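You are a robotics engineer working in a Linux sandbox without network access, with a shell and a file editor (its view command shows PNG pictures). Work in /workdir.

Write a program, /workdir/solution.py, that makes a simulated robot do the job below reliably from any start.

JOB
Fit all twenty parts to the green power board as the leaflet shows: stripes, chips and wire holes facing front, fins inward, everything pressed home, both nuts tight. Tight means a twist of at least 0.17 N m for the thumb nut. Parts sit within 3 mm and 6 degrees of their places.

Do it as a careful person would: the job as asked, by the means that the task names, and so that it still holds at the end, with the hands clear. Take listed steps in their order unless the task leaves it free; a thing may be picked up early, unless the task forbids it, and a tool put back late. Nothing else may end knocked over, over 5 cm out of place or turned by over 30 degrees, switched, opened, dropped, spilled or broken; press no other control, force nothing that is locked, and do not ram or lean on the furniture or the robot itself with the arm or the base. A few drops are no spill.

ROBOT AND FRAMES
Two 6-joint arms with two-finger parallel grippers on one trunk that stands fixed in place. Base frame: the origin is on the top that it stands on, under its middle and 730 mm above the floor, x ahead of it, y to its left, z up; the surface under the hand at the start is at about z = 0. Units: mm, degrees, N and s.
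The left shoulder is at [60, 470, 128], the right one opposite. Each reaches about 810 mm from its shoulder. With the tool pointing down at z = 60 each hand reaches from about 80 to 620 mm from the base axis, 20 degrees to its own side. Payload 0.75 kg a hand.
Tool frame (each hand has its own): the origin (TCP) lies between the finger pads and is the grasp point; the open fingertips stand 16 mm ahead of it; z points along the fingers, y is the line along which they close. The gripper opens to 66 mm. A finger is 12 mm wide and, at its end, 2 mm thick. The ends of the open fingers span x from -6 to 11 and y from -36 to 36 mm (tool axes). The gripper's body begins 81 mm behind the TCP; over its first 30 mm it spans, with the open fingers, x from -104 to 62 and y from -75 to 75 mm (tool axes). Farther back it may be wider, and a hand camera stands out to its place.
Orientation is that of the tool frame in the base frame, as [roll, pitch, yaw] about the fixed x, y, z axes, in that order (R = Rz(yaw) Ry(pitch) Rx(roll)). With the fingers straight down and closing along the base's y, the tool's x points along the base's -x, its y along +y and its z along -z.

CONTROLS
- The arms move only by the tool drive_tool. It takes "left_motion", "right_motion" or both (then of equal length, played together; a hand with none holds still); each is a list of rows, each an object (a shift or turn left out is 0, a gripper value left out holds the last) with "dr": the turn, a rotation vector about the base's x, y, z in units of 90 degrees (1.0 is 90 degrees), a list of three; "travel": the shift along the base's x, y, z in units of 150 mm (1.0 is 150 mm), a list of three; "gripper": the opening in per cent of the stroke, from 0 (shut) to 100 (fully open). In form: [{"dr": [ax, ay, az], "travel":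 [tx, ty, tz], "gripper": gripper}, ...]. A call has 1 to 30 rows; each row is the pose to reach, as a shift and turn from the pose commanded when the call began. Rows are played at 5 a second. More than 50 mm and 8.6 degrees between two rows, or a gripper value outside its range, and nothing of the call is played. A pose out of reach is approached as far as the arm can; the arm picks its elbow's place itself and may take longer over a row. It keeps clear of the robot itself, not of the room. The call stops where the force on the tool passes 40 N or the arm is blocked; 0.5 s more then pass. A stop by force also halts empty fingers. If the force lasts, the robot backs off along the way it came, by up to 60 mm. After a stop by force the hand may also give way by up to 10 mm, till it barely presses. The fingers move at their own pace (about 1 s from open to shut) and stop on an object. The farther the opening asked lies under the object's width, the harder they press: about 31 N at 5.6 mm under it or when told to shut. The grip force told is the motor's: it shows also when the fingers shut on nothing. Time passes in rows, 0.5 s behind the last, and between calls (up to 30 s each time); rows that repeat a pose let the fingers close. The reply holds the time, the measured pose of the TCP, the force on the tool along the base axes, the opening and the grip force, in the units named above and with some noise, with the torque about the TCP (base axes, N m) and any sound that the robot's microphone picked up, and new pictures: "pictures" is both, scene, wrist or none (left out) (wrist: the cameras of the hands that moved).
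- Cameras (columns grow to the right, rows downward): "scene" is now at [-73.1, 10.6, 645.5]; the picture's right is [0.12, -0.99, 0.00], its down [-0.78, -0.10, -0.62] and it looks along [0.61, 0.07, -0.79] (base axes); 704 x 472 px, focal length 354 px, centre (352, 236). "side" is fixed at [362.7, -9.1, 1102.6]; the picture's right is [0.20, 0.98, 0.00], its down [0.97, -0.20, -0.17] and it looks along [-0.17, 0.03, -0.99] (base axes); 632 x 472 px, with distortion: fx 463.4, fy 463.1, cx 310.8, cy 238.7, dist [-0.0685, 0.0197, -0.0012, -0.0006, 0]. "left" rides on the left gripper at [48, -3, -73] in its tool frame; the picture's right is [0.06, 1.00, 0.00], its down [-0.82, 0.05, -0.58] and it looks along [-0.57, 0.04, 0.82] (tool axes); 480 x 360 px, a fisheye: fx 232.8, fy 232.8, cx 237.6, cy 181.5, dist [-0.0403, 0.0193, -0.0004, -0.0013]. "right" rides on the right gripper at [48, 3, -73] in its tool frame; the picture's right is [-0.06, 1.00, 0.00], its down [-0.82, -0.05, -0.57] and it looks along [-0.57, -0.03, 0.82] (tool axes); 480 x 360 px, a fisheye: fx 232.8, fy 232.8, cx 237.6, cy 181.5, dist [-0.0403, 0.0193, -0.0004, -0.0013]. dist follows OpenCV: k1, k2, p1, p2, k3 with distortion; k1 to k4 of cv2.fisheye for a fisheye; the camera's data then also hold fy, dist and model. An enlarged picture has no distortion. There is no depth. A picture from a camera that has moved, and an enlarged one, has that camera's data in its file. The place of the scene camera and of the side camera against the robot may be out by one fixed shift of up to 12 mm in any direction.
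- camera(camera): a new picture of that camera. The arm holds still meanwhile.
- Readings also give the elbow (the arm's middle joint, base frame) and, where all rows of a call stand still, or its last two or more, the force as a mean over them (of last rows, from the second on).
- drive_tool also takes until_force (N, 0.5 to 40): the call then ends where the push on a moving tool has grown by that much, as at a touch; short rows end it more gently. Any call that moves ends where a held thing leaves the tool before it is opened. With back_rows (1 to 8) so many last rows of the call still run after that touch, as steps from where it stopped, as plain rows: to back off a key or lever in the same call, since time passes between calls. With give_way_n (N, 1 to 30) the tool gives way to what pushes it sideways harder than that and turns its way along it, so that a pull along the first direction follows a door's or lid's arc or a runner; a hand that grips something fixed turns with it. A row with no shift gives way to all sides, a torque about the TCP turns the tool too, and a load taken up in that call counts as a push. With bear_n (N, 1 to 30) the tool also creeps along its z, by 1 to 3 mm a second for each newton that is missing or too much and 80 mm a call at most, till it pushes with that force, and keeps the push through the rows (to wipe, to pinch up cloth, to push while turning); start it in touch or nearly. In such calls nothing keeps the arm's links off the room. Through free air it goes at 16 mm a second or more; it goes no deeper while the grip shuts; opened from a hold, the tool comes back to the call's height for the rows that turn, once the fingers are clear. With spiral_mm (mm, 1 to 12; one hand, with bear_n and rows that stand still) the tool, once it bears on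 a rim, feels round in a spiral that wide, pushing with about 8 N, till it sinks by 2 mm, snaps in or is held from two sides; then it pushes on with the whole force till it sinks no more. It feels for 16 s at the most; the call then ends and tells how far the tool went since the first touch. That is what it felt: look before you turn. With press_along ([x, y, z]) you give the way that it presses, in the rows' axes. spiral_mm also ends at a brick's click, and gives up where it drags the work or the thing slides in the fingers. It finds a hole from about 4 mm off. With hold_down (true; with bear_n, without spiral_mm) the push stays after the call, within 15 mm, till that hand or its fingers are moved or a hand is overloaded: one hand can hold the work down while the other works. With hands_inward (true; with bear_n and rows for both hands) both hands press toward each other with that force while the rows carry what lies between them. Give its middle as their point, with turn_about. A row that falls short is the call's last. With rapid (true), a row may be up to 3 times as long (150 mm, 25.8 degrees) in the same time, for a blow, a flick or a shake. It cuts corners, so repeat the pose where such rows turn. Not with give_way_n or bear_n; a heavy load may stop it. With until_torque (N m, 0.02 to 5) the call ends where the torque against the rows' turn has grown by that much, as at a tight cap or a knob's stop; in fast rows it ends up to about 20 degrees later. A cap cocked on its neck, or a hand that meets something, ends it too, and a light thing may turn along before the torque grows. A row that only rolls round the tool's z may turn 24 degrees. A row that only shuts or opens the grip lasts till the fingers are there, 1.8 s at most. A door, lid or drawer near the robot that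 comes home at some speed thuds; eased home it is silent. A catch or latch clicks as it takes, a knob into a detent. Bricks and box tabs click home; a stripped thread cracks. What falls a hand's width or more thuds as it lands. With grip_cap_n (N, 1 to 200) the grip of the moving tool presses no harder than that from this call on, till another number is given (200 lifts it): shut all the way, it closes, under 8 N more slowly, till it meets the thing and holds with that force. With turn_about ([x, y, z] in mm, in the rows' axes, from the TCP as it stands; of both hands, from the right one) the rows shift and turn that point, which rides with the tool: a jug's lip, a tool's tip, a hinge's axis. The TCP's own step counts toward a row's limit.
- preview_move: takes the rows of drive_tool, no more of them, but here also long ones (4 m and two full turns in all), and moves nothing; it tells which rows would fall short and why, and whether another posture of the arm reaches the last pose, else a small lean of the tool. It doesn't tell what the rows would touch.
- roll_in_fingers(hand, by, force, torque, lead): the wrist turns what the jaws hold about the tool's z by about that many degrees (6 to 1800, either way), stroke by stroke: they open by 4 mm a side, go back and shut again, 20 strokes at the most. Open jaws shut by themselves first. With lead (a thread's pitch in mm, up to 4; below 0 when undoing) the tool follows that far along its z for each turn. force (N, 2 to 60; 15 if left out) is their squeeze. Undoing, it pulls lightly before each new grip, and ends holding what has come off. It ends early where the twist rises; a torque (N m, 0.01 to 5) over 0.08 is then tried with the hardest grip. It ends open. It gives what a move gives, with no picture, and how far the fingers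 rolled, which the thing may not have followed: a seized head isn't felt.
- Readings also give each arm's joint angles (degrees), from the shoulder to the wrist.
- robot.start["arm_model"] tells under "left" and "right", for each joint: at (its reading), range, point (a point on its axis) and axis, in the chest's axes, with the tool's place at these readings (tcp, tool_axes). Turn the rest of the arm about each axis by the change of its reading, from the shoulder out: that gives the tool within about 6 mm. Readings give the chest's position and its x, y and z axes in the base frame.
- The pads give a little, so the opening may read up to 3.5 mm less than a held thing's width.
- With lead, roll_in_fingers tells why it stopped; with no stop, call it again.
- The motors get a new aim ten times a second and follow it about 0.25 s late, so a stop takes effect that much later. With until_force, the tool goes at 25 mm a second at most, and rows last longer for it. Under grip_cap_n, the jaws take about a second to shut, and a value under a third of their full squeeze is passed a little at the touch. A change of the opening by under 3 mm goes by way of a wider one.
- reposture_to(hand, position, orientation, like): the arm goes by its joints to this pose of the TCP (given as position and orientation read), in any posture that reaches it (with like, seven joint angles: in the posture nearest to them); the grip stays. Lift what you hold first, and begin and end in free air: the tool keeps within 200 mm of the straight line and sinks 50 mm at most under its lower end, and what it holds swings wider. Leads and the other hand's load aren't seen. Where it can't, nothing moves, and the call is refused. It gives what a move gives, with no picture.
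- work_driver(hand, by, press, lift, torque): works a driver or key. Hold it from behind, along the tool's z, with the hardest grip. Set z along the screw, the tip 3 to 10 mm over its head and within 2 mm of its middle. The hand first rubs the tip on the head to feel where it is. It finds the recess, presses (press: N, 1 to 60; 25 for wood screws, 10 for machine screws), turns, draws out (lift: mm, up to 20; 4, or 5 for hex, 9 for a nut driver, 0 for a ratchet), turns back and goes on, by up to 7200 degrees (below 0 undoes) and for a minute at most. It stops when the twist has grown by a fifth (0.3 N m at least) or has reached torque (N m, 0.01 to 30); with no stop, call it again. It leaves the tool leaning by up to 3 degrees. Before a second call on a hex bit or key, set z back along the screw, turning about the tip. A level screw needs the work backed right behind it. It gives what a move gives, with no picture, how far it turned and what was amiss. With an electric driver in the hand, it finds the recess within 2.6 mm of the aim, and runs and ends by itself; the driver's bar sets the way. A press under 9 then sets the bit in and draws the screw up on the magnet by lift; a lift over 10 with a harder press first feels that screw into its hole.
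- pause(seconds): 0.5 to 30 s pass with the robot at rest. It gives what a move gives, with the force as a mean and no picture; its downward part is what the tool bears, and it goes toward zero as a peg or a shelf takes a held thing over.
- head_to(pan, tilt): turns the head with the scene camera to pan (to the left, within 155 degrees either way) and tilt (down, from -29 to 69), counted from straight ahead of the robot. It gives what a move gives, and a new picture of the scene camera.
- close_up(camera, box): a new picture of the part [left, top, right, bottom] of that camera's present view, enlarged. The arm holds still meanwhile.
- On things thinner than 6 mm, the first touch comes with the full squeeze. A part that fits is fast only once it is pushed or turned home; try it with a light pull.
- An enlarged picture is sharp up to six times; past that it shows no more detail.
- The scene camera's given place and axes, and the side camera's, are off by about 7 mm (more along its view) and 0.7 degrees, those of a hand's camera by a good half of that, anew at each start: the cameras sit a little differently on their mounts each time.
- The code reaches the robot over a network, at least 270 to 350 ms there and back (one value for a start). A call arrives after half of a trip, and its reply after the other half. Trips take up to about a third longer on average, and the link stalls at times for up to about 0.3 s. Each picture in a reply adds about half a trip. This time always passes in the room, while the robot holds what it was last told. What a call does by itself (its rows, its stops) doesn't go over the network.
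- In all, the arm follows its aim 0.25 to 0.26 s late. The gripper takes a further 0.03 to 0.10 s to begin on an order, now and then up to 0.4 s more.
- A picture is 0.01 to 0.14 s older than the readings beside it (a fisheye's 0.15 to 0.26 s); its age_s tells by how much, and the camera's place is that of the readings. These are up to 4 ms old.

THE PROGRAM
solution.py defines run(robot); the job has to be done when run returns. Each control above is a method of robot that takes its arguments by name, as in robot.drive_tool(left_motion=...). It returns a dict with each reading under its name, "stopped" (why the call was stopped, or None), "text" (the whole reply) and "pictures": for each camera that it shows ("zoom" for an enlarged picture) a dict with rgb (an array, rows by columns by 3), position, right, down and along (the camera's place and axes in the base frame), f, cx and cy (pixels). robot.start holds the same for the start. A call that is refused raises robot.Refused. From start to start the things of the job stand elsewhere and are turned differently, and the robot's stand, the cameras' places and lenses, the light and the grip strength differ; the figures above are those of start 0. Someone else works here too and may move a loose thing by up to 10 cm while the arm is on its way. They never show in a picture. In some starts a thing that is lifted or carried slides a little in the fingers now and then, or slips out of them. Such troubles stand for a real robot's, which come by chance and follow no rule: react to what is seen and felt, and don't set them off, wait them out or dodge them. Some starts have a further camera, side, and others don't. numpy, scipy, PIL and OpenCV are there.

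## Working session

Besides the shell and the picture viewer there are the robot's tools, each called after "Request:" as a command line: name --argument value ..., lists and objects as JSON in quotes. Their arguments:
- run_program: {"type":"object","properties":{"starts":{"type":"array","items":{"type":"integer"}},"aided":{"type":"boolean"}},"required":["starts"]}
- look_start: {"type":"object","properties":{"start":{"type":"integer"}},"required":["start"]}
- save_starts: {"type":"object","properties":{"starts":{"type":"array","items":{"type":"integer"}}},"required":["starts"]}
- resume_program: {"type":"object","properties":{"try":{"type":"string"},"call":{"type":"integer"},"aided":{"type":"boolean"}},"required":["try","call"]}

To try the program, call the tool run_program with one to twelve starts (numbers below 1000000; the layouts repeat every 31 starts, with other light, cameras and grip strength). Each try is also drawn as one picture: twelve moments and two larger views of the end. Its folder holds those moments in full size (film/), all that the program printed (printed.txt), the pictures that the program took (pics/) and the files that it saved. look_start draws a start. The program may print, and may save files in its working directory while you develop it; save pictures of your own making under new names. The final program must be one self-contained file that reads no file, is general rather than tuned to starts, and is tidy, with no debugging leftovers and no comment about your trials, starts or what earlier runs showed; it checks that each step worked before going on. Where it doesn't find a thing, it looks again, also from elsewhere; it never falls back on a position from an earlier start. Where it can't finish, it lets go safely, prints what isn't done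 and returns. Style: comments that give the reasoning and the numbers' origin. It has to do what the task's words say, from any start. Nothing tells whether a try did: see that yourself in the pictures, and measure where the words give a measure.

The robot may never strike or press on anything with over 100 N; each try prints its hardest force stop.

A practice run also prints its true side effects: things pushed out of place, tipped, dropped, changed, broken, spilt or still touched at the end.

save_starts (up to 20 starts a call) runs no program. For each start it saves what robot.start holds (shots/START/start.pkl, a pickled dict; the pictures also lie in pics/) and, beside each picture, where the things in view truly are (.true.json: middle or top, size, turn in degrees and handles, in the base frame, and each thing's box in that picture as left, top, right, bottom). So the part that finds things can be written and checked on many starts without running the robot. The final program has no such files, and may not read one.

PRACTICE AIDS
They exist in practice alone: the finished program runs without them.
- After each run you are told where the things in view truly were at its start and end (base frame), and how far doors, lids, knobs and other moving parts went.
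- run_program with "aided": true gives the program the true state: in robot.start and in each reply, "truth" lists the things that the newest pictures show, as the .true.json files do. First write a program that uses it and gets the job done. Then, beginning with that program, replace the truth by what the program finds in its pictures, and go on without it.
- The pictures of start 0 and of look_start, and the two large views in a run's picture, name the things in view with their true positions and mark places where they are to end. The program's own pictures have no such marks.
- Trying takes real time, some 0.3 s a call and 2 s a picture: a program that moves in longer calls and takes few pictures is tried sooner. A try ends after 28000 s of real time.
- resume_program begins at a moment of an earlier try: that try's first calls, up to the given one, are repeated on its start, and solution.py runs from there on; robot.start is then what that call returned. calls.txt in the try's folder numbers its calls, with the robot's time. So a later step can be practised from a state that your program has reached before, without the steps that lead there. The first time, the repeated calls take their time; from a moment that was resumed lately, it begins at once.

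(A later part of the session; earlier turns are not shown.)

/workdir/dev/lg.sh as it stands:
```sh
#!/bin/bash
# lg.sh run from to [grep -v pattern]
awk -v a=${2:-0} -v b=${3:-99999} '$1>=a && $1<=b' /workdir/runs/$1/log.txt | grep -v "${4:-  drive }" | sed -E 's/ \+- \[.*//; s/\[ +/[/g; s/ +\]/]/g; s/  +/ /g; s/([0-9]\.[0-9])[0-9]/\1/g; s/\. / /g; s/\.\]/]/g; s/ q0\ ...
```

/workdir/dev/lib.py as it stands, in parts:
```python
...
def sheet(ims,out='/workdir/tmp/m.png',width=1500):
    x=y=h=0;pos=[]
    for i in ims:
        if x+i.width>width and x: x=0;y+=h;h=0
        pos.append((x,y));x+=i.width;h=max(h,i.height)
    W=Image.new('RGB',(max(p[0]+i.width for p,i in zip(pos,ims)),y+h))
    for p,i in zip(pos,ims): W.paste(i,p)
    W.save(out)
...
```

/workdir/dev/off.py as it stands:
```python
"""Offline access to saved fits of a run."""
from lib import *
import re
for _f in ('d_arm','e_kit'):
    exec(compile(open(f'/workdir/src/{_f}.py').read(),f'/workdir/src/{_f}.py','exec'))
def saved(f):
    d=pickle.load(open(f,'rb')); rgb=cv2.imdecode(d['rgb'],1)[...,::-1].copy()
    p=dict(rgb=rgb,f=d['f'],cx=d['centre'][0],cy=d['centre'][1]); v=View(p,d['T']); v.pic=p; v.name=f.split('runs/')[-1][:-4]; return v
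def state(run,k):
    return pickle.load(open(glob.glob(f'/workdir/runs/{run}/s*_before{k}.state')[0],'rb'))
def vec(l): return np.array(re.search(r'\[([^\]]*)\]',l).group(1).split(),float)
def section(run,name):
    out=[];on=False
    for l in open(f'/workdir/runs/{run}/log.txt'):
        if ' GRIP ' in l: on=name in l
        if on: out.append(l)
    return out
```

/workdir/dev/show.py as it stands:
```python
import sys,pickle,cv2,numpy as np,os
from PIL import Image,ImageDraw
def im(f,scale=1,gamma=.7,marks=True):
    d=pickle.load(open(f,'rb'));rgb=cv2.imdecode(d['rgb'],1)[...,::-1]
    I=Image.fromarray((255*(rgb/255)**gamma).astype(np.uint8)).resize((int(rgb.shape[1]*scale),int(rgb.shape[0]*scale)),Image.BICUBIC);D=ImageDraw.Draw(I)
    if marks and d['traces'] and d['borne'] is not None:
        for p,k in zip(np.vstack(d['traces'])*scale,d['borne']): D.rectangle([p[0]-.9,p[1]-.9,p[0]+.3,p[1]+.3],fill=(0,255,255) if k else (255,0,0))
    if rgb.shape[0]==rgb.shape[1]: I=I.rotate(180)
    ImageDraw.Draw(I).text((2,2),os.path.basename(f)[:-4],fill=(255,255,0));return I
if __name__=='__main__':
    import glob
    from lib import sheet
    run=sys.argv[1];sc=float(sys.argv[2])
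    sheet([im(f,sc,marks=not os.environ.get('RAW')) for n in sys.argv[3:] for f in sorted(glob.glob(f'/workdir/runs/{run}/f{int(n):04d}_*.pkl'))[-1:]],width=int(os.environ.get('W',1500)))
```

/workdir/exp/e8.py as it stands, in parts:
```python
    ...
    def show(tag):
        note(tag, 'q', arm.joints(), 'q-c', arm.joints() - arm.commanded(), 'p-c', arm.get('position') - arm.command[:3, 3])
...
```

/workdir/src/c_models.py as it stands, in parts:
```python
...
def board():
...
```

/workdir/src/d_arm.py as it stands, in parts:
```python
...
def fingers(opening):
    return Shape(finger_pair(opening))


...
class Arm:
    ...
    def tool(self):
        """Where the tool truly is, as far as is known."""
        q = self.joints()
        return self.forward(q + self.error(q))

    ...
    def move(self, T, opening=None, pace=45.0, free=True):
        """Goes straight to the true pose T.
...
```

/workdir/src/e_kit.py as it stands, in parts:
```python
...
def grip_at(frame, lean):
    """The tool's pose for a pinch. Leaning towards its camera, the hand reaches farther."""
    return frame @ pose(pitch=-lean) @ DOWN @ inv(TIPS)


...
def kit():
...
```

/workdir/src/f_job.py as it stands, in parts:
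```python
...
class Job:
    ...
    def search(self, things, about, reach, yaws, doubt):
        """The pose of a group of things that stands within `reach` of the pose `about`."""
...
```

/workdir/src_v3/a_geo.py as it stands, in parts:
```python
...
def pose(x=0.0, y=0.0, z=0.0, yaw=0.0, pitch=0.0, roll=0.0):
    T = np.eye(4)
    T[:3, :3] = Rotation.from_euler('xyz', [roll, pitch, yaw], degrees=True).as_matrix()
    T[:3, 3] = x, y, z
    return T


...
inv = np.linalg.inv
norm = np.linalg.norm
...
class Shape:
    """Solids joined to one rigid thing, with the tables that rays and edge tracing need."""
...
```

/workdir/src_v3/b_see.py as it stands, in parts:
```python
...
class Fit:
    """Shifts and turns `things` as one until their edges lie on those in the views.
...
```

```bash
cd /workdir; cat > dev/hold.py <<'E'
import sys,re,glob,os
import numpy as np
rows={}
f=lambda x:np.array(re.search(r'\[([^\]]*)\]',x).group(1).split(),float)
for run in sys.argv[1:]:
  for d in sorted(glob.glob(f'/workdir/runs/{run}_start*'),key=lambda s:int(s.split('start')[-1])):
    s=int(d.split('start')[-1]); name=''; st=0
    for l in open(d+'/log.txt'):
        m=re.search(r'GRIP (.*) \((.*)\)',l)
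        if m: name=re.sub(r'left |right |rear |front | \d','',m.group(1)); st=1; tag=m.group(2).split(',')[0]; shut=None
        if '  shut ' in l: shut=f(l)
        if '  hold ' in l and st==1 and shut is not None: st=2; rows.setdefault((name,int(tag)%180 if 'strip' not in name else 0),[]).append((s,f(l)+shut))
for k,r in rows.items():
    A=np.array([x[1] for x in r]); along=-.6*A[:,0]+.8*A[:,2]; across=.8*A[:,0]+.6*A[:,2]
    ok=np.abs(across-np.median(across))<1.3
    print(f'{k[0]:18s}{k[1]:4d} n{len(r):3d} along %4.1f sd %.1f across %4.1f sd %.1f |'%(along[ok].mean(),along[ok].std(),across[ok].mean(),across[ok].std()),' '.join('s%d(%.1f %.1f p%.0f)'%(r[i][0],A[i,0],A[i,2],A[i,4]) for i in np.nonzero(~ok)[0]))
E
python dev/hold.py 024 028
```

```text
relay                0 n 19 along  0.8 sd 0.4 across  0.4 sd 0.3 | s6(-0.2 3.6 p-2) s36(-0.4 3.3 p-2)
small transformer    0 n 24 along -0.2 sd 0.2 across  0.0 sd 0.2 | s1(1.2 1.4 p1) s2(0.7 3.2 p0) s36(1.4 1.7 p3) s42(0.2 3.1 p0)
film capacitor       0 n 48 along  1.0 sd 0.3 across  0.5 sd 0.2 | s4(-0.6 8.2 p0) s7(-0.5 5.6 p-1) s34(-0.2 4.3 p0) s40(-0.2 3.6 p1)
terminal block       0 n 24 along -0.1 sd 0.3 across  0.1 sd 0.3 | s3(-0.1 4.0 p-0)
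fuse                90 n 24 along  1.0 sd 1.8 across  0.2 sd 0.3 | 
ring choke          90 n 21 along  0.2 sd 0.3 across  0.2 sd 0.2 | s3(0.5 3.6 p1) s31(-4.5 16.4 p-1)
large transformer   90 n 21 along  0.2 sd 0.3 across  0.1 sd 0.3 | s10(1.3 3.0 p1) s42(0.5 3.7 p2)
fan                  0 n 12 along  0.4 sd 0.2 across  0.4 sd 0.2 | s4(0.1 5.1 p1)
heat sink           90 n 46 along -0.0 sd 0.3 across  0.1 sd 0.2 | s10(-0.2 4.9 p0) s31(0.3 5.6 p0) s32(0.4 3.9 p1) s32(0.6 6.5 p1) s36(0.2 3.7 p0) s36(0.2 8.8 p1) s39(0.1 5.1 p-0) s42(0.1 3.4 p0)
thumb nut          135 n 44 along  0.5 sd 0.2 across  0.4 sd 0.2 | 
striped capacitor    0 n 91 along  0.1 sd 0.4 across  0.1 sd 0.3 | s1(-0.9 -1.0 p-13) s4(-0.1 6.9 p-0) s34(-0.0 6.7 p-1) s42(-0.8 3.7 p1)
red card            90 n 23 along  0.6 sd 0.5 across  0.3 sd 0.3 | s10(0.5 3.1 p-1) s11(0.3 2.6 p-1) s36(-0.3 4.2 p-1)
blue card           90 n 21 along  0.7 sd 0.5 across  0.4 sd 0.3 | s4(-0.6 -1.3 p1)
clamp bar           90 n 22 along  0.3 sd 0.4 across  0.4 sd 0.3 | s3(0.2 4.8 p-0) s6(-0.1 4.9 p0)
relay               90 n  3 along  0.9 sd 0.3 across  0.5 sd 0.2 | 
fan                 90 n 11 along  0.3 sd 0.4 across  0.0 sd 0.2 | s31(-0.2 5.8 p-1)
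```

```bash
cd /workdir; W=190 dev/lg.sh 028_start41 0 62 "XXX" | grep "mount\|bear\|board\|moved" | tail -32 | sed -E 's/sag.*//'; cd dev; python show.py 028_start41 1 49 59 62
```

```text
10 10s fit mount q.9 143 [-0.0 -0.1 -0.2 -0.1 0.0 0.0] 
17 13s board [376.2 71.6 22 0 0 -0.3] {'left': array([396.6, 412.1, 14 , 0 , 0 , -4.2]), 'right': array([262.7, -250.4, 14 , 0 , 0 , -9])}
18 19s moved [0.2 -0.4 1.3 -0.1 -0.3 -0.1] 
19 20s moved [0.9 -0.8 2.5 -0.2 -0.4 -0.2] 
23 27s moved [0.0 1.8 -2.7 -0.8 0.2 -0.1] 
24 27s fit bearings q.9 523 [-0.1 -0.2 1.2 2.3 -2.7 0.2] [-11 19.4 1.2 2.3 -2.7 0.2]
25 31s moved [1.7 -1.4 5.1 -0.1 -0.4 0.1] 
26 31s fit bearings q.8 663 [-10.3 -3.0 26.6 0.3 -1.0 -2.7] [1.8 23.8 26.6 0.4 -1 0.2]
32 38s moved [-0.1 -1.4 4.9 -0.4 -0.5 0.1] 
33 40s moved [-1.0 0.2 5.6 -0.1 -0.7 -0.0] 
34 40s fit bearings q.8 474 [-3.0 11.1 8.9 0.1 -0.6 0.1] [-3.0 11.1 8.9 0.1 -0.6 0.1]
35 42s moved [1.5 -1.1 4.1 -0.2 -0.7 0.0] 
36 44s moved [0.0 -1.4 2.3 -0.2 -0.3 0.0] 
37 45s moved [0.6 0.5 0.7 0.0 -0.2 0.0] 
38 45s fit bearings q.8 472 [1.2 0.9 -0.8 -0.1 -0.0 -0.0] [1.2 0.9 -0.8 -0.1 -0.0 -0.0]
39 47s moved [-0.8 -0.0 -0.1 -0.2 -0.1 0.0] 
41 51s moved [-0.5 1.2 -1.2 0.3 0.4 0.1] 
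43 53s moved [-0.2 0.3 -4.0 0.3 -0.0 0.1] 
44 57s moved [0.0 0.2 -4.2 0.4 0.1 0.0] 
45 59s moved [-0.8 0.3 -9.4 0.5 0.6 -0.1] 
46 59s fit bearings q.9 654 [11.3 -3.6 -4.2 0.2 -0.4 0.0] [11.3 -3.6 -4.2 0.2 -0.4 0.0]
48 62s moved [1.3 1.0 1.1 0.1 -0.1 0.4] 
49 62s fit bearings q.8 643 [1.1 -0.2 1.3 0.0 -0.1 0.0] [1.1 -0.2 1.3 0.0 -0.1 0.0]
51 64s moved [-0.8 0.6 -1.9 0.1 0.0 -0.0] 
52 66s moved [-1.1 -0.1 0.7 0.0 0.2 -0.0] 
53 67s moved [-0.1 0.9 0.6 0.2 0.0 -0.0] 
54 68s moved [0.4 0.0 1.0 0.1 -0.1 -0.0] 
55 70s moved [0.6 -0.7 -1.1 -0.0 -0.2 -0.0] 
56 71s moved [0.9 -1.0 3.6 -0.2 -0.5 -0.1] 
59 75s fit bearings q.9 652 [-0.0 -1.1 -2.5 -0.2 0.1 -0.0] [-0.0 -1.1 -2.5 -0.2 0.1 -0.0]
61 79s moved [0.5 -0.1 -4.0 0 0.1 -0.0] 
62 79s fit bearings q.8 597 [-0.3 -0.2 0.3 0.1 -0.1 -0.0] [-0.3 -0.2 0.3 0.1 -0.1 -0.0]
```

View /workdir/tmp/m.png

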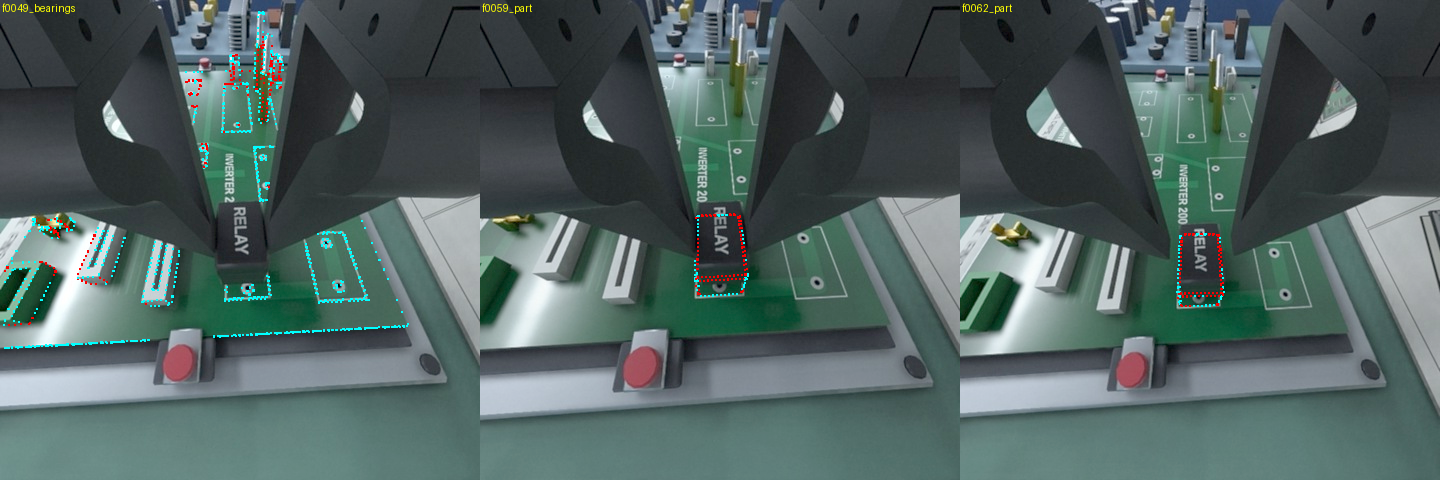

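```bash
cd /workdir/dev; cat > x_b.py <<'E'
from off import *
run='028_start41'; st=state(run,0); mount=st['arms']['right']['mount']; B=st['rest']['board_T']; part=kit()[0]
held=inv(grip_at(part.pinches[1][1],0)); bs=Shape(board())
for n in (46,49,59,62):
    v=saved(f'/workdir/runs/{run}/f{n:04d}_bearings.pkl'); tool=v.T@inv(mount); cover=[(fingers(19),tool),(part.shape,tool@held)]
    piv=pose(*(B@part.place)[:2,3],22)
    for d in ([1.5,1.5,2,.7,.7,.7],[4,4,4,1.5,1.5,1.5]):
        f=Fit([v],[(bs,B)],cover,piv,d); print(n,'q%.2f sc%.1f'%(f.quality,f.score),f.step,f.error)
    g=Fit([v],[(bs,f.move@B)],cover,piv,[1,1,1,.5,.5,.5]); print('   again q%.2f sc%.1f'%(g.quality,g.score),g.step)
E
python x_b.py; cd ..; W=190 dev/lg.sh 028_start41 46 56 "fit\|hold" | cut -c1-120
```

```text
46 q0.42 sc125.7 [ 0.53 -3.88 -0.48  1.18  0.88  0.08] [0.09 0.04 0.17 0.08 0.12 0.04]
46 q0.91 sc313.5 [11.31 -3.6  -4.18  0.23 -0.45  0.03] [0.05 0.04 0.09 0.05 0.07 0.03]
   again q0.89 sc315.9 [ 0.   -0.01  0.   -0.01  0.    0.01]
49 q0.86 sc296.4 [ 1.14 -0.28  1.31 -0.01 -0.17  0.05] [0.05 0.04 0.08 0.05 0.07 0.03]
49 q0.86 sc300.9 [ 1.15 -0.29  1.31  0.04 -0.17  0.05] [0.05 0.04 0.08 0.05 0.07 0.03]
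   again q0.87 sc303.1 [ 0.01 -0.    0.    0.02  0.01 -0.01]
59 q0.91 sc305.1 [-0.01 -1.15 -2.56 -0.35  0.14 -0.02] [0.05 0.03 0.07 0.05 0.07 0.03]
59 q0.88 sc298.7 [-0.02 -1.13 -2.56 -0.2   0.11 -0.02] [0.05 0.03 0.07 0.05 0.07 0.03]
   again q0.88 sc301.6 [-0.   -0.01  0.01 -0.04  0.01  0.  ]
62 q0.86 sc305.5 [-0.37 -0.24  0.29  0.05 -0.12 -0.03] [0.05 0.04 0.1  0.06 0.08 0.03]
62 q0.87 sc306.5 [-0.36 -0.24  0.3   0.12 -0.12 -0.02] [0.05 0.04 0.09 0.06 0.08 0.03]
   again q0.86 sc303.7 [-0.01  0.   -0.    0.02 -0.01 -0.01]
48 62s drive r 4 [383.7, -21.9, 62.4] F [3.9, 5.5, 0.7] o 18.9 30.1 
48 62s moved [1.3 1.0 1.1 0.1 -0.1 0.4] sag [0.0 1 0.5 -0.0 -0.2 -0.1] 
51 64s drive r 2 [385.0, -24.3, 56.8] F [2.7, 5.2, 2.0] o 18.9 30.5 
51 64s moved [-0.8 0.6 -1.9 0.1 0.0 -0.0] sag [0.0 0.9 0.7 0.0 -0.3 -0.1] 
52 66s drive r 2 [385.9, -24.6, 59.4] F [-7.0, -8.7, -2.1] o 18.9 29.8 
52 66s moved [-1.1 -0.1 0.7 0.0 0.2 -0.0] sag [0.0 0.9 0.7 -0.0 -0.1 -0.1] 
53 67s drive r 2 [384.8, -23.7, 59.3] F [-4.5, -6.3, -0.8] o 18.9 30.6 
53 67s moved [-0.1 0.9 0.6 0.2 0.0 -0.0] sag [0.0 0.9 0.7 0.0 -0.0 -0.1] 
54 68s drive r 2 [385.6, -23.0, 59.8] F [-3.3, -3.4, 0.1] o 18.9 29.9 
54 68s moved [0.4 0.0 1.0 0.1 -0.1 -0.0] sag [0.0 0.9 0.6 0.1 0.0 -0.1] 
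55 70s drive r 3 [386.2, -22.7, 52.0] F [1.4, 2.6, 2.9] o 18.9 30.1 
55 70s moved [0.6 -0.7 -1.1 -0.0 -0.2 -0.0] sag [0.0 0.9 0.6 0.1 0.0 -0.1] 
55 70s sink [0.7 0.7 2.9 0.2 -0.0 -0.0] [1.4 2.6 2.9]
56 71s drive r 3 [386.4, -22.5, 51.8] F [3.0, 5.4, 15.4] o 18.9 30.0 
56 71s moved [0.9 -1.0 3.6 -0.2 -0.5 -0.1] sag [0.0 0.9 0.6 0.1 0.0 -0.1] 
56 71s sink [1.1 1.0 2.6 0.5 -0.2 -0.1] [3 5.4 15.4]
```

```bash
cd /workdir; cat > dev/hyst.py <<'E'
import sys,re,glob
import numpy as np
np.set_printoptions(precision=3,suppress=True,linewidth=160)
X=[];Y=[];K=[]
for d in glob.glob('/workdir/runs/028_start*'):
    last=None;cur=None;prev=None;held=False
    for l in open(d+'/log.txt'):
        m=re.search(r'drive (.) \d+ .*?\[(.*?)\] F \[(.*?)\]',l)
        if m: prev=cur; cur=(m.group(1),np.array(m.group(2).split(','),float),np.array(m.group(3).split(','),float))
        if 'sink' in l or 'shut' in l or 'twist' in l: last=None
        m=re.search(r'fit bearings q([\d.]+) \d+ \[.*?\] \[(.*?)\]',l)
        if m and float(m.group(1))>.7 and prev:
            c=np.array(m.group(2).split(),float)[:3]
            sh=np.array([60,470 if cur[0]=='l' else -470]); r=cur[1][:2]-sh; R=np.linalg.norm(r); r/=R; M=np.array([[r[0],r[1],0],[-r[1],r[0],0],[0,0,1]])
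            mv=M@(cur[1]-prev[1]); f=M@cur[2]; feat=np.r_[f,np.tanh(mv[1]/0.7)]
            if last and last[0]==cur[0] and np.linalg.norm(last[1]-cur[1])<30: X.append(np.r_[feat-last[2],1]); Y.append(-M@c); K.append((R,int(d[-2:])))
            last=(cur[0],cur[1],feat)
X=np.array(X);Y=np.array(Y);K=np.array(K);print(len(X),'sd',Y.std(0),'mean',Y.mean(0),'p99',np.percentile(abs(Y),99,axis=0))
w=np.linalg.lstsq(X,Y,rcond=None)[0];print(w.T,'\nres',(Y-X@w).std(0))
for s in range(31,43):
    k=K[:,1]==s; w=np.linalg.lstsq(X[k],Y[k],rcond=None)[0]; print(s,k.sum(),'sd',Y[k].std(0),'res',(Y[k]-X[k]@w).std(0),w.T[2],w.T[1,3])
E
python dev/hyst.py
```

```text
Traceback (most recent call last):
  File "/workdir/dev/hyst.py", line 9, in <module>
    if m: prev=cur; cur=(m.group(1),np.array(m.group(2).split(','),float),np.array(m.group(3).split(','),float))
                                    ~~~~~~~~^^^^^^^^^^^^^^^^^^^^^^^^^^^^^
ValueError: could not convert string to float: ' -1]} [285.8'
```

```bash
cd /workdir; sed -i "s/m=re.search(r'drive (.) \\\\d+ .\*?\\\\\[(.\*?)\\\\\] F/m=re.search(r'drive (.) \\\\d+ .*?\\\\[([^][]*)\\\\] F/" dev/hyst.py; grep -n "drive" dev/hyst.py; python dev/hyst.py
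```

```text
8:        m=re.search(r'drive (.) \d+ .*?\[([^][]*)\] F \[(.*?)\]',l)
544 sd [0.456 0.395 0.617] mean [-0.014  0.014  0.174] p99 [1.399 1.524 2.576]
[[ 0.004  0.022  0.001 -0.011 -0.014]
 [ 0.006  0.018 -0.018 -0.013 -0.009]
 [-0.002 -0.029 -0.028  0.006  0.142]] 
res [0.455 0.391 0.61 ]
31 47 sd [0.947 0.394 0.646] res [0.903 0.366 0.607] [-0.015  0.199  0.038  0.021  0.133] -0.03677353748981341
32 48 sd [0.356 0.414 0.447] res [0.347 0.401 0.425] [ 0.019 -0.01  -0.043  0.076  0.138] 0.03998460045116805
33 44 sd [0.354 0.316 0.754] res [0.344 0.301 0.684] [-0.026 -0.011 -0.028  0.292  0.06 ] 0.0480697310800026
34 40 sd [0.323 0.346 0.48 ] res [0.287 0.297 0.457] [ 0.01  -0.    -0.051  0.054  0.096] 0.09996370351245328
35 57 sd [0.346 0.282 0.462] res [0.311 0.268 0.422] [-0.002 -0.169 -0.044  0.105  0.133] -0.03283653624198196
36 47 sd [0.467 0.386 0.621] res [0.42  0.376 0.562] [ 0.041  0.148 -0.082  0.021  0.058] -0.06128110249094652
37 47 sd [0.325 0.278 0.679] res [0.3   0.254 0.575] [-0.019 -0.385 -0.06  -0.099  0.223] 0.04468238090694888
38 47 sd [0.306 0.338 0.507] res [0.292 0.288 0.452] [ 0.018 -0.141 -0.031 -0.133  0.054] -0.02261486520623231
39 55 sd [0.322 0.434 0.375] res [0.312 0.419 0.342] [-0.002  0.081 -0.019 -0.12   0.119] 0.030423315686247725
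40 46 sd [0.352 0.554 0.857] res [0.332 0.508 0.831] [ 0.    -0.023 -0.052 -0.167  0.187] 0.0680113526034655
41 16 sd [0.771 0.81  0.884] res [0.691 0.682 0.835] [ 0.015 -0.131  0.066  0.108  0.759] -0.29098521878539607
42 50 sd [0.354 0.271 0.65 ] res [0.351 0.25  0.622] [-0.039 -0.01   0.018  0.01   0.143] -0.059737120385169255
```

```bash
cd /workdir; W=150 dev/lg.sh 028_start31 340 361 "moved\|fit bear"; echo; W=150 dev/lg.sh 028_start36 205 234 "moved\|fit bear"; echo; W=170 dev/lg.sh 028_start32 734 749 "XX" | sed -E 's/sag.*//'
```

```text
340 485s drive l 5 [348.7, 287.8, 64.9] F [0.3, 0.0, 3.4] o 38.2 0.1 
341 485s fit part q.9 236 [-0.0 -0 -0.0 -0.0 0.0 0.0] 
342 487s drive l 3 [347.8, 288.7, 55.0] F [0.5, -1.1, 3.3] o 38.2 0.0 
343 488s drive l 1 [347.9, 288.7, 54.3] F [0.0, -0.8, 7.3] o 23.4 31.9 
343 488s shut [0.0 0 0.8 0 0.0 0] width 24 23.4
344 490s drive l 5 [347.6, 289.3, 77.1] F [0.9, 0.0, -6.0] o 23.4 32.1 
345 490s fit stayed q.9 356 [-0.2 -0.1 0.4 0.1 -0.0 0.0] 
346 492s drive l 5 [348.1, 289.8, 147.3] F [-0.3, 0.2, -4.8] o 23.4 31.5 
347 498s drive l 25 [379.4, 117.9, 144.4] F [-5.8, 7.7, -4.4] o 23.4 32.0 
348 501s drive l 9 [386.7, 72.4, 141.9] F [-7.0, 10.4, -5.9] o 23.4 31.8 
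349 503s drive l 5 [386.8, 73.6, 86.8] F [1.3, -1.4, 1.0] o 23.4 31.7 
351 503s fit part q.8 314 [0.2 0.2 5.6 -0.6 0.1 0.0] 
351 503s hold [0.2 0.2 4.8 -0.6 0.0 0.0]
352 505s drive l 2 [385.9, 71.1, 81.2] F [2.2, -1.8, 3.2] o 14.8 0.1 
354 505s fit part q.3 235 [0.4 1.4 0.8 1.0 -1.0 0.1] 
354 505s fit part q.6 228 [1.0 0.3 14.3 -0.3 0.6 0.3] 
354 505s hold [1.3 0.5 19.1 -0.9 0.7 0.3]
355 507s drive l 3 [385.9, 71.3, 80.3] F [-2.1, 2.5, -1.2] o 0.0 23.1 stopped in row 1 (left hand): the held thing left the tool; the commanded pose i
356 508s repos l 0 {'hand': 'left', 'position': [387.4296719177143, 70.3708761395253, 93.3406070248342], 'orientation': [176.785099881996, -0.02859732
357 510s drive l 3 [385.8, 72.6, 86.4] F [-1.0, -0.3, -4.9] o 0.0 23.7 
358 511s drive l 2 [386.1, 70.7, 89.5] F [-0.6, 0.5, -4.0] o 0.0 22.7 
359 512s drive l 4 [386.3, 71.1, 84.6] F [1.7, -2.0, 3.5] o 0.0 23.0 
359 512s sink [-0.6 0.4 3.8 0.3 0.2 -0.0] [1.7 -2 3.5]
360 514s drive l 3 [386.2, 71.3, 81.6] F [2.0, -2.1, 3.3] o 0.0 23.0 
360 514s sink [-0.5 0.2 0.7 0.3 0.2 -0.0] [2 -2.1 3.3]
360 514s TROUBLE front heat sink lost from the fingers

205 284s fit part q.8 216 [0.0 0.2 -0.3 -0.0 0.0 -0.2] 
206 286s drive r 2 [463.6, -329.6, 40.4] F [0.9, 0.9, 3.5] o 32.0 0.0 
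207 287s drive r 1 [463.7, -329.1, 39.6] F [1.7, 2.1, 8.1] o 17.6 33.0 
207 287s shut [1.2 0 1.2 -0 0.0 0] width 18 17.6
208 289s drive r 6 [463.1, -329.1, 62.5] F [-1.2, -0.4, -5.8] o 17.6 33.3 
209 289s fit stayed q.9 210 [0.0 -0.1 0.0 -0.3 0.1 -0.2] 
210 291s drive r 5 [462.2, -328.5, 136.9] F [-0.6, 0.3, -5.4] o 17.6 33.3 
211 294s drive r 18 [453.3, -231.4, 127.7] F [9.3, 5.4, 0.3] o 0.0 25.4 stopped in row 9 (right hand): the held thing left the tool; the commanded pos
212 295s repos r 0 {'hand': 'right', 'position': [454.064832017797, -230.9733697580308, 141.369322895044], 'orientation': [-179.9761997127747, 6.62280
213 298s drive r 13 [431.1, -40.4, 73.0] F [-10.1, -11.2, -2.4] o 0.0 26.1 
213 298s TROUBLE ring choke lost from the fingers
215 300s drive r 4 [431.2, -42.3, 131.4] F [-10.0, -11.4, -4.8] o 0.0 26.1 
216 302s drive l 2 [345.7, 506.5, 281.3] F [7.0, 2.2, 4.2] o 39.8 0.2 
217 306s drive r 17 [356.0, -495.8, 282.3] F [0.6, 0.0, -5.6] o 40.2 0.0 
220 306s GRIP large transformer (90, 22, 19.0, 51)
221 312s drive r 18 [470.6, -247.7, 126.0] F [-7.4, -2.6, -1.6] o 56.2 0.1 
222 314s drive r 3 [471.8, -246.4, 97.2] F [3.0, 0.9, 3.0] o 56.2 0.0 
223 314s fit part q.8 255 [-0.0 0.1 0.2 -0.1 -0.0 -0.3] 
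224 316s drive r 6 [468.8, -245.3, 58.3] F [1.6, 0.9, 2.7] o 56.2 0.1 
225 316s fit part q.7 277 [-0.0 -0.1 -0.0 -0.1 0.0 0.1] 
226 318s drive r 2 [469.5, -244.0, 50.1] F [-7.3, -2.7, 1.9] o 56.2 0.1 
227 320s drive r 1 [469.5, -243.6, 49.7] F [-7.4, -2.3, 0.6] o 41.0 33.2 
227 320s shut [-0.0 -0 1.7 0 0.1 -0] width 41.5 41.0
228 322s drive r 6 [467.1, -244.7, 68.3] F [-0.5, -0.3, -7.4] o 41.0 32.4 
229 322s fit stayed q.9 196 [-0.5 -0.8 -1.4 -0.0 0.8 -0.1] 
230 325s drive r 6 [466.4, -246.5, 145.7] F [-0.8, -0.6, -0.8] o 0.0 25.6 stopped in row 6 (right hand): the held thing left the tool; the commanded p
231 326s repos r 0 {'hand': 'right', 'position': [467.214061788248, -246.1637244789274, 157.1826303152308], 'orientation': [-179.6689482001266, 20.954
232 329s drive r 11 [416.9, 27.8, 138.0] F [-11.1, -13.5, -4.4] o 0.0 25.9 
233 331s drive r 6 [416.3, 29.0, 83.1] F [2.2, 2.7, 3.5] o 0.0 26.2 
233 331s TROUBLE large transformer lost from the fingers

734 1116s drive r 7 [364.9, -173.6, 130.2] F [6.8, 7.7, 0.6] o 19.0 0.1 
734 1116s moved [0.5 -0.4 -0.2 0.1 -0.2 -0.0] 
735 1117s drive r 3 [365.3, -174.0, 92.9] F [0.7, 0.9, 3.2] o 19.0 0.0 
735 1117s moved [0.2 -0.4 0.0 0.3 -0.1 -0.0] 
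736 1117s fit bearings q.9 273 [-1.2 -1.5 0.0 0 -0.1 -0.0] [-1.2 -1.5 0.0 0 -0.1 -0.0]
736 1117s fit part q.8 138 [0.0 -0.3 -0.0 -0 -0.1 -0.8] 
737 1120s drive r 5 [363.6, -176.8, 62.6] F [1.7, 0.0, 2.6] o 19.0 0.1 
737 1120s moved [-0.2 0.2 0.9 0.1 -0.0 0.2] 
738 1120s fit bearings q.9 246 [0.1 -0.1 -0.1 -0.3 0.1 0.3] [0.1 -0.1 -0.1 -0.3 0.1 0.3]
738 1120s fit part q.9 129 [-0.0 0.0 -0.0 -0.0 0.0 0.4] 
739 1122s drive r 3 [363.7, -176.8, 52.4] F [2.0, 0.1, 2.4] o 19.0 0.1 
739 1122s moved [-0.2 0.5 -0.1 -0.0 -0.4 -0.1] 
740 1123s drive r 1 [363.7, -176.9, 51.9] F [1.0, 1.0, 7.5] o 4.1 33.0 
740 1123s shut [0.2 0 0.5 0 -0.1 0] width 5 4.1
741 1125s drive r 6 [362.4, -178.5, 70.0] F [-0.1, 0.7, -8.0] o 4.1 33.0 
741 1125s moved [-1.6 1.3 -6.8 0.6 0.6 0.1] 
742 1125s fit stayed q.0 110 [-0.6 -0.7 0.3 -0.1 0.1 0.0] 
743 1127s drive r 4 [364.2, -176.8, 58.6] F [-1.9, -2.6, 20.4] o 4.1 33.2 
743 1127s moved [-0.0 -0.6 6.7 -0.0 0.1 -0.0] 
744 1128s drive r 1 [363.2, -177.0, 51.1] F [-0.3, 0.0, 3.0] o 19.0 0.0 
744 1128s TROUBLE blue card its mat came along
744 1128s GRIP blue card (90, 0, 14.8, 64)
745 1131s drive r 6 [362.5, -175.7, 131.7] F [0.4, -0.1, -4.1] o 19.0 0.1 
745 1131s moved [0.7 -0.0 -2.4 0.0 0.1 -0.4] 
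746 1132s drive r 2 [362.8, -175.9, 131.3] F [-5.0, -4.6, -0.6] o 19.0 0.0 
746 1132s moved [0.2 0.6 1.1 -0.1 -0.1 0.2] 
747 1134s drive r 4 [364.3, -176.4, 93.3] F [1.1, 1.4, 3.4] o 19.0 0.0 
747 1134s moved [-0.2 -0.5 0.6 -0.2 0.0 -0.0] 
748 1134s fit bearings q.7 218 [0.9 4.3 -1.9 0.8 -4.6 -6.1] [-6.7 2.6 -1.9 1.0 -4.6 -0.1]
748 1134s fit part q.5 86 [-0.0 -0.7 -0 0 0.0 0.4] 
748 1134s TROUBLE blue card not where it stood
```

```bash
cd /workdir/dev; RAW=1 W=1500 python show.py 028_start32 0.78 738 742 748; python - <<E
from PIL import Image
import glob
a=Image.open('/workdir/tmp/m.png')
from lib import sheet
import show
sheet([a]+[show.im(sorted(glob.glob('/workdir/runs/028_start32/f*_head.pkl'))[-1],0.9,1,False)]+[show.im(sorted(glob.glob('/workdir/runs/028_start36/f*_head.pkl'))[-1],0.9,1,False)],width=1300)
E
```

```text
(no output)
```

View /workdir/tmp/m.png

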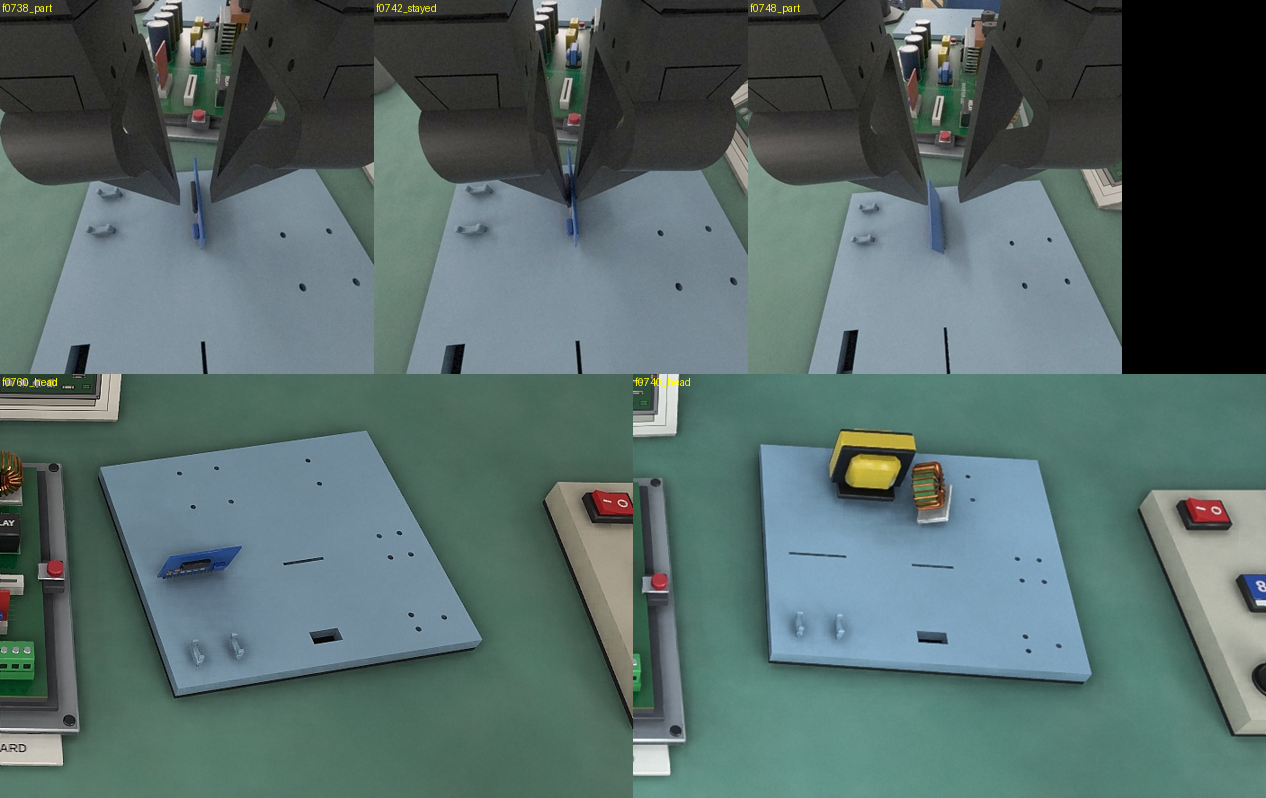

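```bash
cd /workdir; for s in 39 35; do a=$(grep "GRIP right thumb" runs/028_start$s/log.txt | cut -d' ' -f1); echo == $s; W=165 dev/lg.sh 028_start$s $((a+14)) $((a+50)) "moved\|fit bear" | sed -E 's/stopped in row ([0-9]+) \(left hand\)/STOP\1/; s/\{.until_torque.: 0.1\}/UT/' | cut -c1-135; done
```

```text
== 39
412 598s fit part q.9 117 [-0.3 0.0 0.4 -0.2 -2.0 -0.1] 
412 598s hold [-1.0 0.0 -1.0 -0.2 -2.0 -0.1]
413 600s drive l 4 [409.2, 45.4, 116.5] F [-8.6, 10.8, -4.0] o 21.8 33.4 
414 602s drive l 2 [409.5, 45.7, 115.6] F [-8.7, 10.2, -3.4] o 21.8 33.3 
416 602s fit part q.8 110 [0.1 0.0 -0.1 -0.0 1.2 0.0] 
416 602s hold [-0.9 0.0 -1.1 -0.3 -0.8 -0.0]
417 604s drive l 2 [411.1, 46.3, 108.6] F [11.4, -12.2, 2.3] o 21.8 32.9 
418 605s drive l 2 [411.9, 46.6, 108.7] F [2.8, -2.3, -2.9] o 21.8 32.8 
419 606s drive l 2 [411.0, 45.0, 110.0] F [0.1, -1.4, -2.8] o 21.8 33.0 
420 608s drive l 5 [412.2, 44.9, 102.3] F [5.6, -7.0, 2.7] o 21.8 33.0 
420 608s sink [0.4 0.0 6.9 0.0 -0.2 0.2] [5.6 -7 2.7]
421 610s drive l 3 [411.7, 45.2, 99.7] F [3.5, -3.0, 9.4] o 21.8 32.1 
421 610s sink [-0.1 0.3 4.3 0.1 -0.0 -0.0] [3.5 -3 9.4]
422 611s drive l 3 [411.7, 45.2, 99.7] F [-1.4, 2.0, 2.3] o 21.8 33.5 
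422 611s pressed 6 [-0.1 0.3 4.3 0.1 -0.0 -0.0] [-0.3 0.3 4.2] 
423 613s drive l 4 [412.0, 45.5, 99.9] F [-2.0, 3.2, -2.1] o 21.8 33.0 
424 613s fit part q.9 47 [0.2 0.2 0.4 -0.2 0.2 0.1] 
424 613s SITS right thumb nut q.9 [0.2 0.2 0.4 -0.2 0.2 0.1]
425 616s drive l 8 UT [410.9, 44.6, 106.4] F [-6.7, 7.3, -2.1] o 21.8 33.1 
426 618s drive l 4 [411.6, 44.7, 114.3] F [-1.4, 0.8, 0.0] o 33.8 0.1 
427 621s drive l 15 [411.4, 44.6, 109.8] F [-0.5, -0.5, -0.3] o 33.8 0.0 
428 621s fit part q.0 62 [0.0 -0 -0.0 -0.0 -0.0 0] 
428 621s nut at 4.4 False
429 623s drive l 2 [409.5, 46.9, 102.4] F [8.7, -12.8, 1.6] o 33.8 0.1 
430 625s drive l 1 [409.5, 47.2, 102.6] F [7.1, -9.9, 1.1] o 0.0 25.8 
431 626s drive l 3 [409.9, 47.0, 104.4] F [-3.0, 3.8, -2.2] o 0.0 25.4 
432 628s drive l 3 [409.9, 47.1, 105.6] F [-4.2, 4.4, -3.5] o 34.0 0.0 
433 629s drive l 1 [410.2, 47.2, 105.9] F [-4.0, 4.5, -2.9] o 34.0 0.1 
434 629s fit part q.0 66 [-0.0 0.0 0 0 -0.0 -0] 
434 629s nut at 4.4 False
435 630s drive l 2 [409.3, 47.2, 103.9] F [8.5, -12.4, 0.7] o 34.0 0.1 
436 632s drive l 2 [409.3, 46.7, 103.6] F [8.9, -12.2, 2.3] o 34.0 0.0 
437 633s drive l 2 [409.5, 48.0, 102.0] F [9.1, -12.6, 1.7] o 34.0 0.1 
438 634s drive l 1 [409.7, 48.3, 102.2] F [4.7, -8.3, -1.6] o 0.0 26.0 
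439 636s drive l 3 [410.3, 48.2, 101.2] F [3.0, -4.2, -0.9] o 0.0 25.9 
440 637s drive l 3 [410.3, 48.5, 99.7] F [7.7, -8.5, 1.0] o 34.0 0.1 
441 638s drive l 1 [410.5, 49.2, 99.7] F [-4.5, 3.9, -3.2] o 34.0 0.0 
442 638s fit part q.0 71 [0.0 0.0 0.4 -0.0 0.0 -0] 
442 638s nut at 4.8 False
443 640s drive l 2 [409.9, 49.0, 101.1] F [-5.8, 7.4, -1.6] o 34.0 0.0 
444 642s drive l 1 [409.7, 48.6, 101.6] F [-0.7, 1.1, -0.3] o 0.0 25.7 
445 643s drive l 2 [409.9, 48.8, 101.9] F [-0.6, -1.2, 0.0] o 0.0 25.4 
446 644s drive l 3 [410.6, 48.6, 103.1] F [6.3, -8.1, 1.8] o 34.0 0.0 
447 645s drive l 1 [410.5, 48.7, 103.0] F [5.6, -7.7, 2.8] o 34.0 0.0 
448 645s fit part q.0 65 [-0 -0.0 -0.6 -0 -0.0 -0] 
448 645s nut at 4.2 False
== 35
426 630s fit part q.8 123 [-0.2 0.0 0.5 -0.2 -0 -0.1] 
426 630s hold [-1.1 0.0 -0.8 -0.2 0.4 -0.1]
427 632s drive l 3 [364.0, 47.7, 110.4] F [-2.8, 3.2, 0.2] o 21.8 33.0 
428 634s drive l 2 [364.3, 47.6, 110.5] F [-5.8, 9.0, -2.7] o 21.8 33.1 
429 635s drive l 2 [363.7, 47.1, 108.5] F [-5.7, 9.4, -1.6] o 21.8 33.1 
431 635s fit part q.8 118 [0.0 -0.0 -0.1 0.1 0.4 0.0] 
431 635s hold [-1.1 0.0 -0.9 -0.0 0.8 -0.0]
432 637s drive l 2 [364.3, 45.7, 107.2] F [0.2, -0.3, 1.6] o 21.8 33.0 
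433 638s drive l 2 [364.4, 45.5, 105.6] F [-1.1, 2.2, 2.0] o 21.8 32.6 
434 640s drive l 2 [364.4, 45.5, 105.4] F [-3.4, 3.0, 0.0] o 21.8 33.1 
435 641s drive l 2 [364.7, 45.7, 104.2] F [-5.9, 9.8, -2.7] o 21.8 33.6 
436 642s drive l 3 [364.7, 46.0, 96.8] F [2.9, -3.4, 8.2] o 21.8 33.1 
436 642s sink [-0.5 0.0 4.5 -0.0 -0.0 0.2] [2.9 -3.4 8.2]
437 644s drive l 5 [364.7, 46.1, 96.8] F [2.9, -3.9, 16.8] o 21.8 32.7 
437 644s pressed 6 [-0.5 0.1 4.6 -0.1 0.0 0.5] [1.9 -1.7 14.2] 
438 646s drive l 5 [364.7, 46.0, 96.9] F [0.7, -0.2, 0.1] o 21.8 32.8 
439 646s fit part q.9 49 [0.0 0.1 0.0 0.0 0.1 -0.1] 
439 646s SITS right thumb nut q.9 [0.0 0.1 0.0 0.0 0.1 -0.1]
440 649s drive l 8 UT [364.4, 45.9, 104.0] F [-6.5, 10.2, -2.6] o 21.8 32.8 
441 651s drive l 4 [363.8, 47.0, 112.0] F [-6.4, 10.7, -2.8] o 33.7 0.1 
442 655s drive l 15 [364.5, 46.8, 110.1] F [-7.1, 9.7, -2.6] o 33.7 0.1 
443 655s fit part q.0 69 [-0.0 -0.0 -0.6 0.0 -0.0 0] 
443 655s nut at 3.8 False
444 657s drive l 3 [364.3, 49.0, 99.2] F [6.3, -8.9, 0.7] o 33.7 0.0 
445 658s drive l 2 [363.5, 49.2, 96.0] F [7.0, -11.5, 0.4] o 33.7 0.1 
446 660s drive l 1 [363.3, 49.1, 95.8] F [5.0, -8.4, 0.0] o 4.1 32.6 
447 661s drive l 3 [363.5, 48.9, 96.0] F [-3.3, 5.0, -5.9] o 4.1 32.9 
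448 663s drive l 3 [364.1, 50.3, 106.1] F [-6.2, 10.3, -2.2] o 34.0 0.0 
449 664s drive l 1 [364.0, 50.1, 106.2] F [-3.4, 5.3, 0.1] o 34.0 0.1 
450 664s fit part q.0 66 [0.0 -0.0 -0.3 0.0 0.0 -0] 
450 664s nut at 3.5 False
451 666s drive l 2 [363.4, 48.5, 97.7] F [6.8, -12.0, 0.8] o 34.0 0.1 
452 667s drive l 1 [363.4, 48.8, 98.1] F [7.1, -11.3, 1.3] o 0.0 24.1 
453 668s drive l 2 [364.1, 48.4, 108.8] F [-6.0, 8.9, -1.7] o 0.0 24.5 
454 670s drive l 4 [364.4, 48.1, 120.7] F [-6.7, 8.7, -2.2] o 34.0 0.1 
455 671s drive l 1 [364.4, 48.2, 121.1] F [-6.9, 9.7, -2.5] o 34.0 0.2 
456 671s fit part q.0 62 [0.1 0.1 1.1 -0.1 0.0 -0] 
456 671s nut at 4.6 False
457 673s drive l 4 [363.2, 49.5, 101.2] F [6.9, -11.9, 1.3] o 34.0 0.0 
458 674s drive l 2 [363.2, 49.4, 101.3] F [5.7, -10.2, 1.1] o 34.0 0.0 
459 676s drive l 2 [363.7, 49.8, 101.7] F [7.5, -11.2, 2.1] o 34.0 0.1 
460 677s drive l 2 [363.2, 49.5, 102.3] F [3.5, -4.8, -0.6] o 34.0 0.3 
461 678s drive l 1 [363.2, 49.3, 102.8] F [2.4, -3.6, -0.7] o 0.0 25.7 
462 680s drive l 2 [362.7, 49.9, 104.1] F [0.5, 0.4, -1.1] o 0.0 26.0 
```

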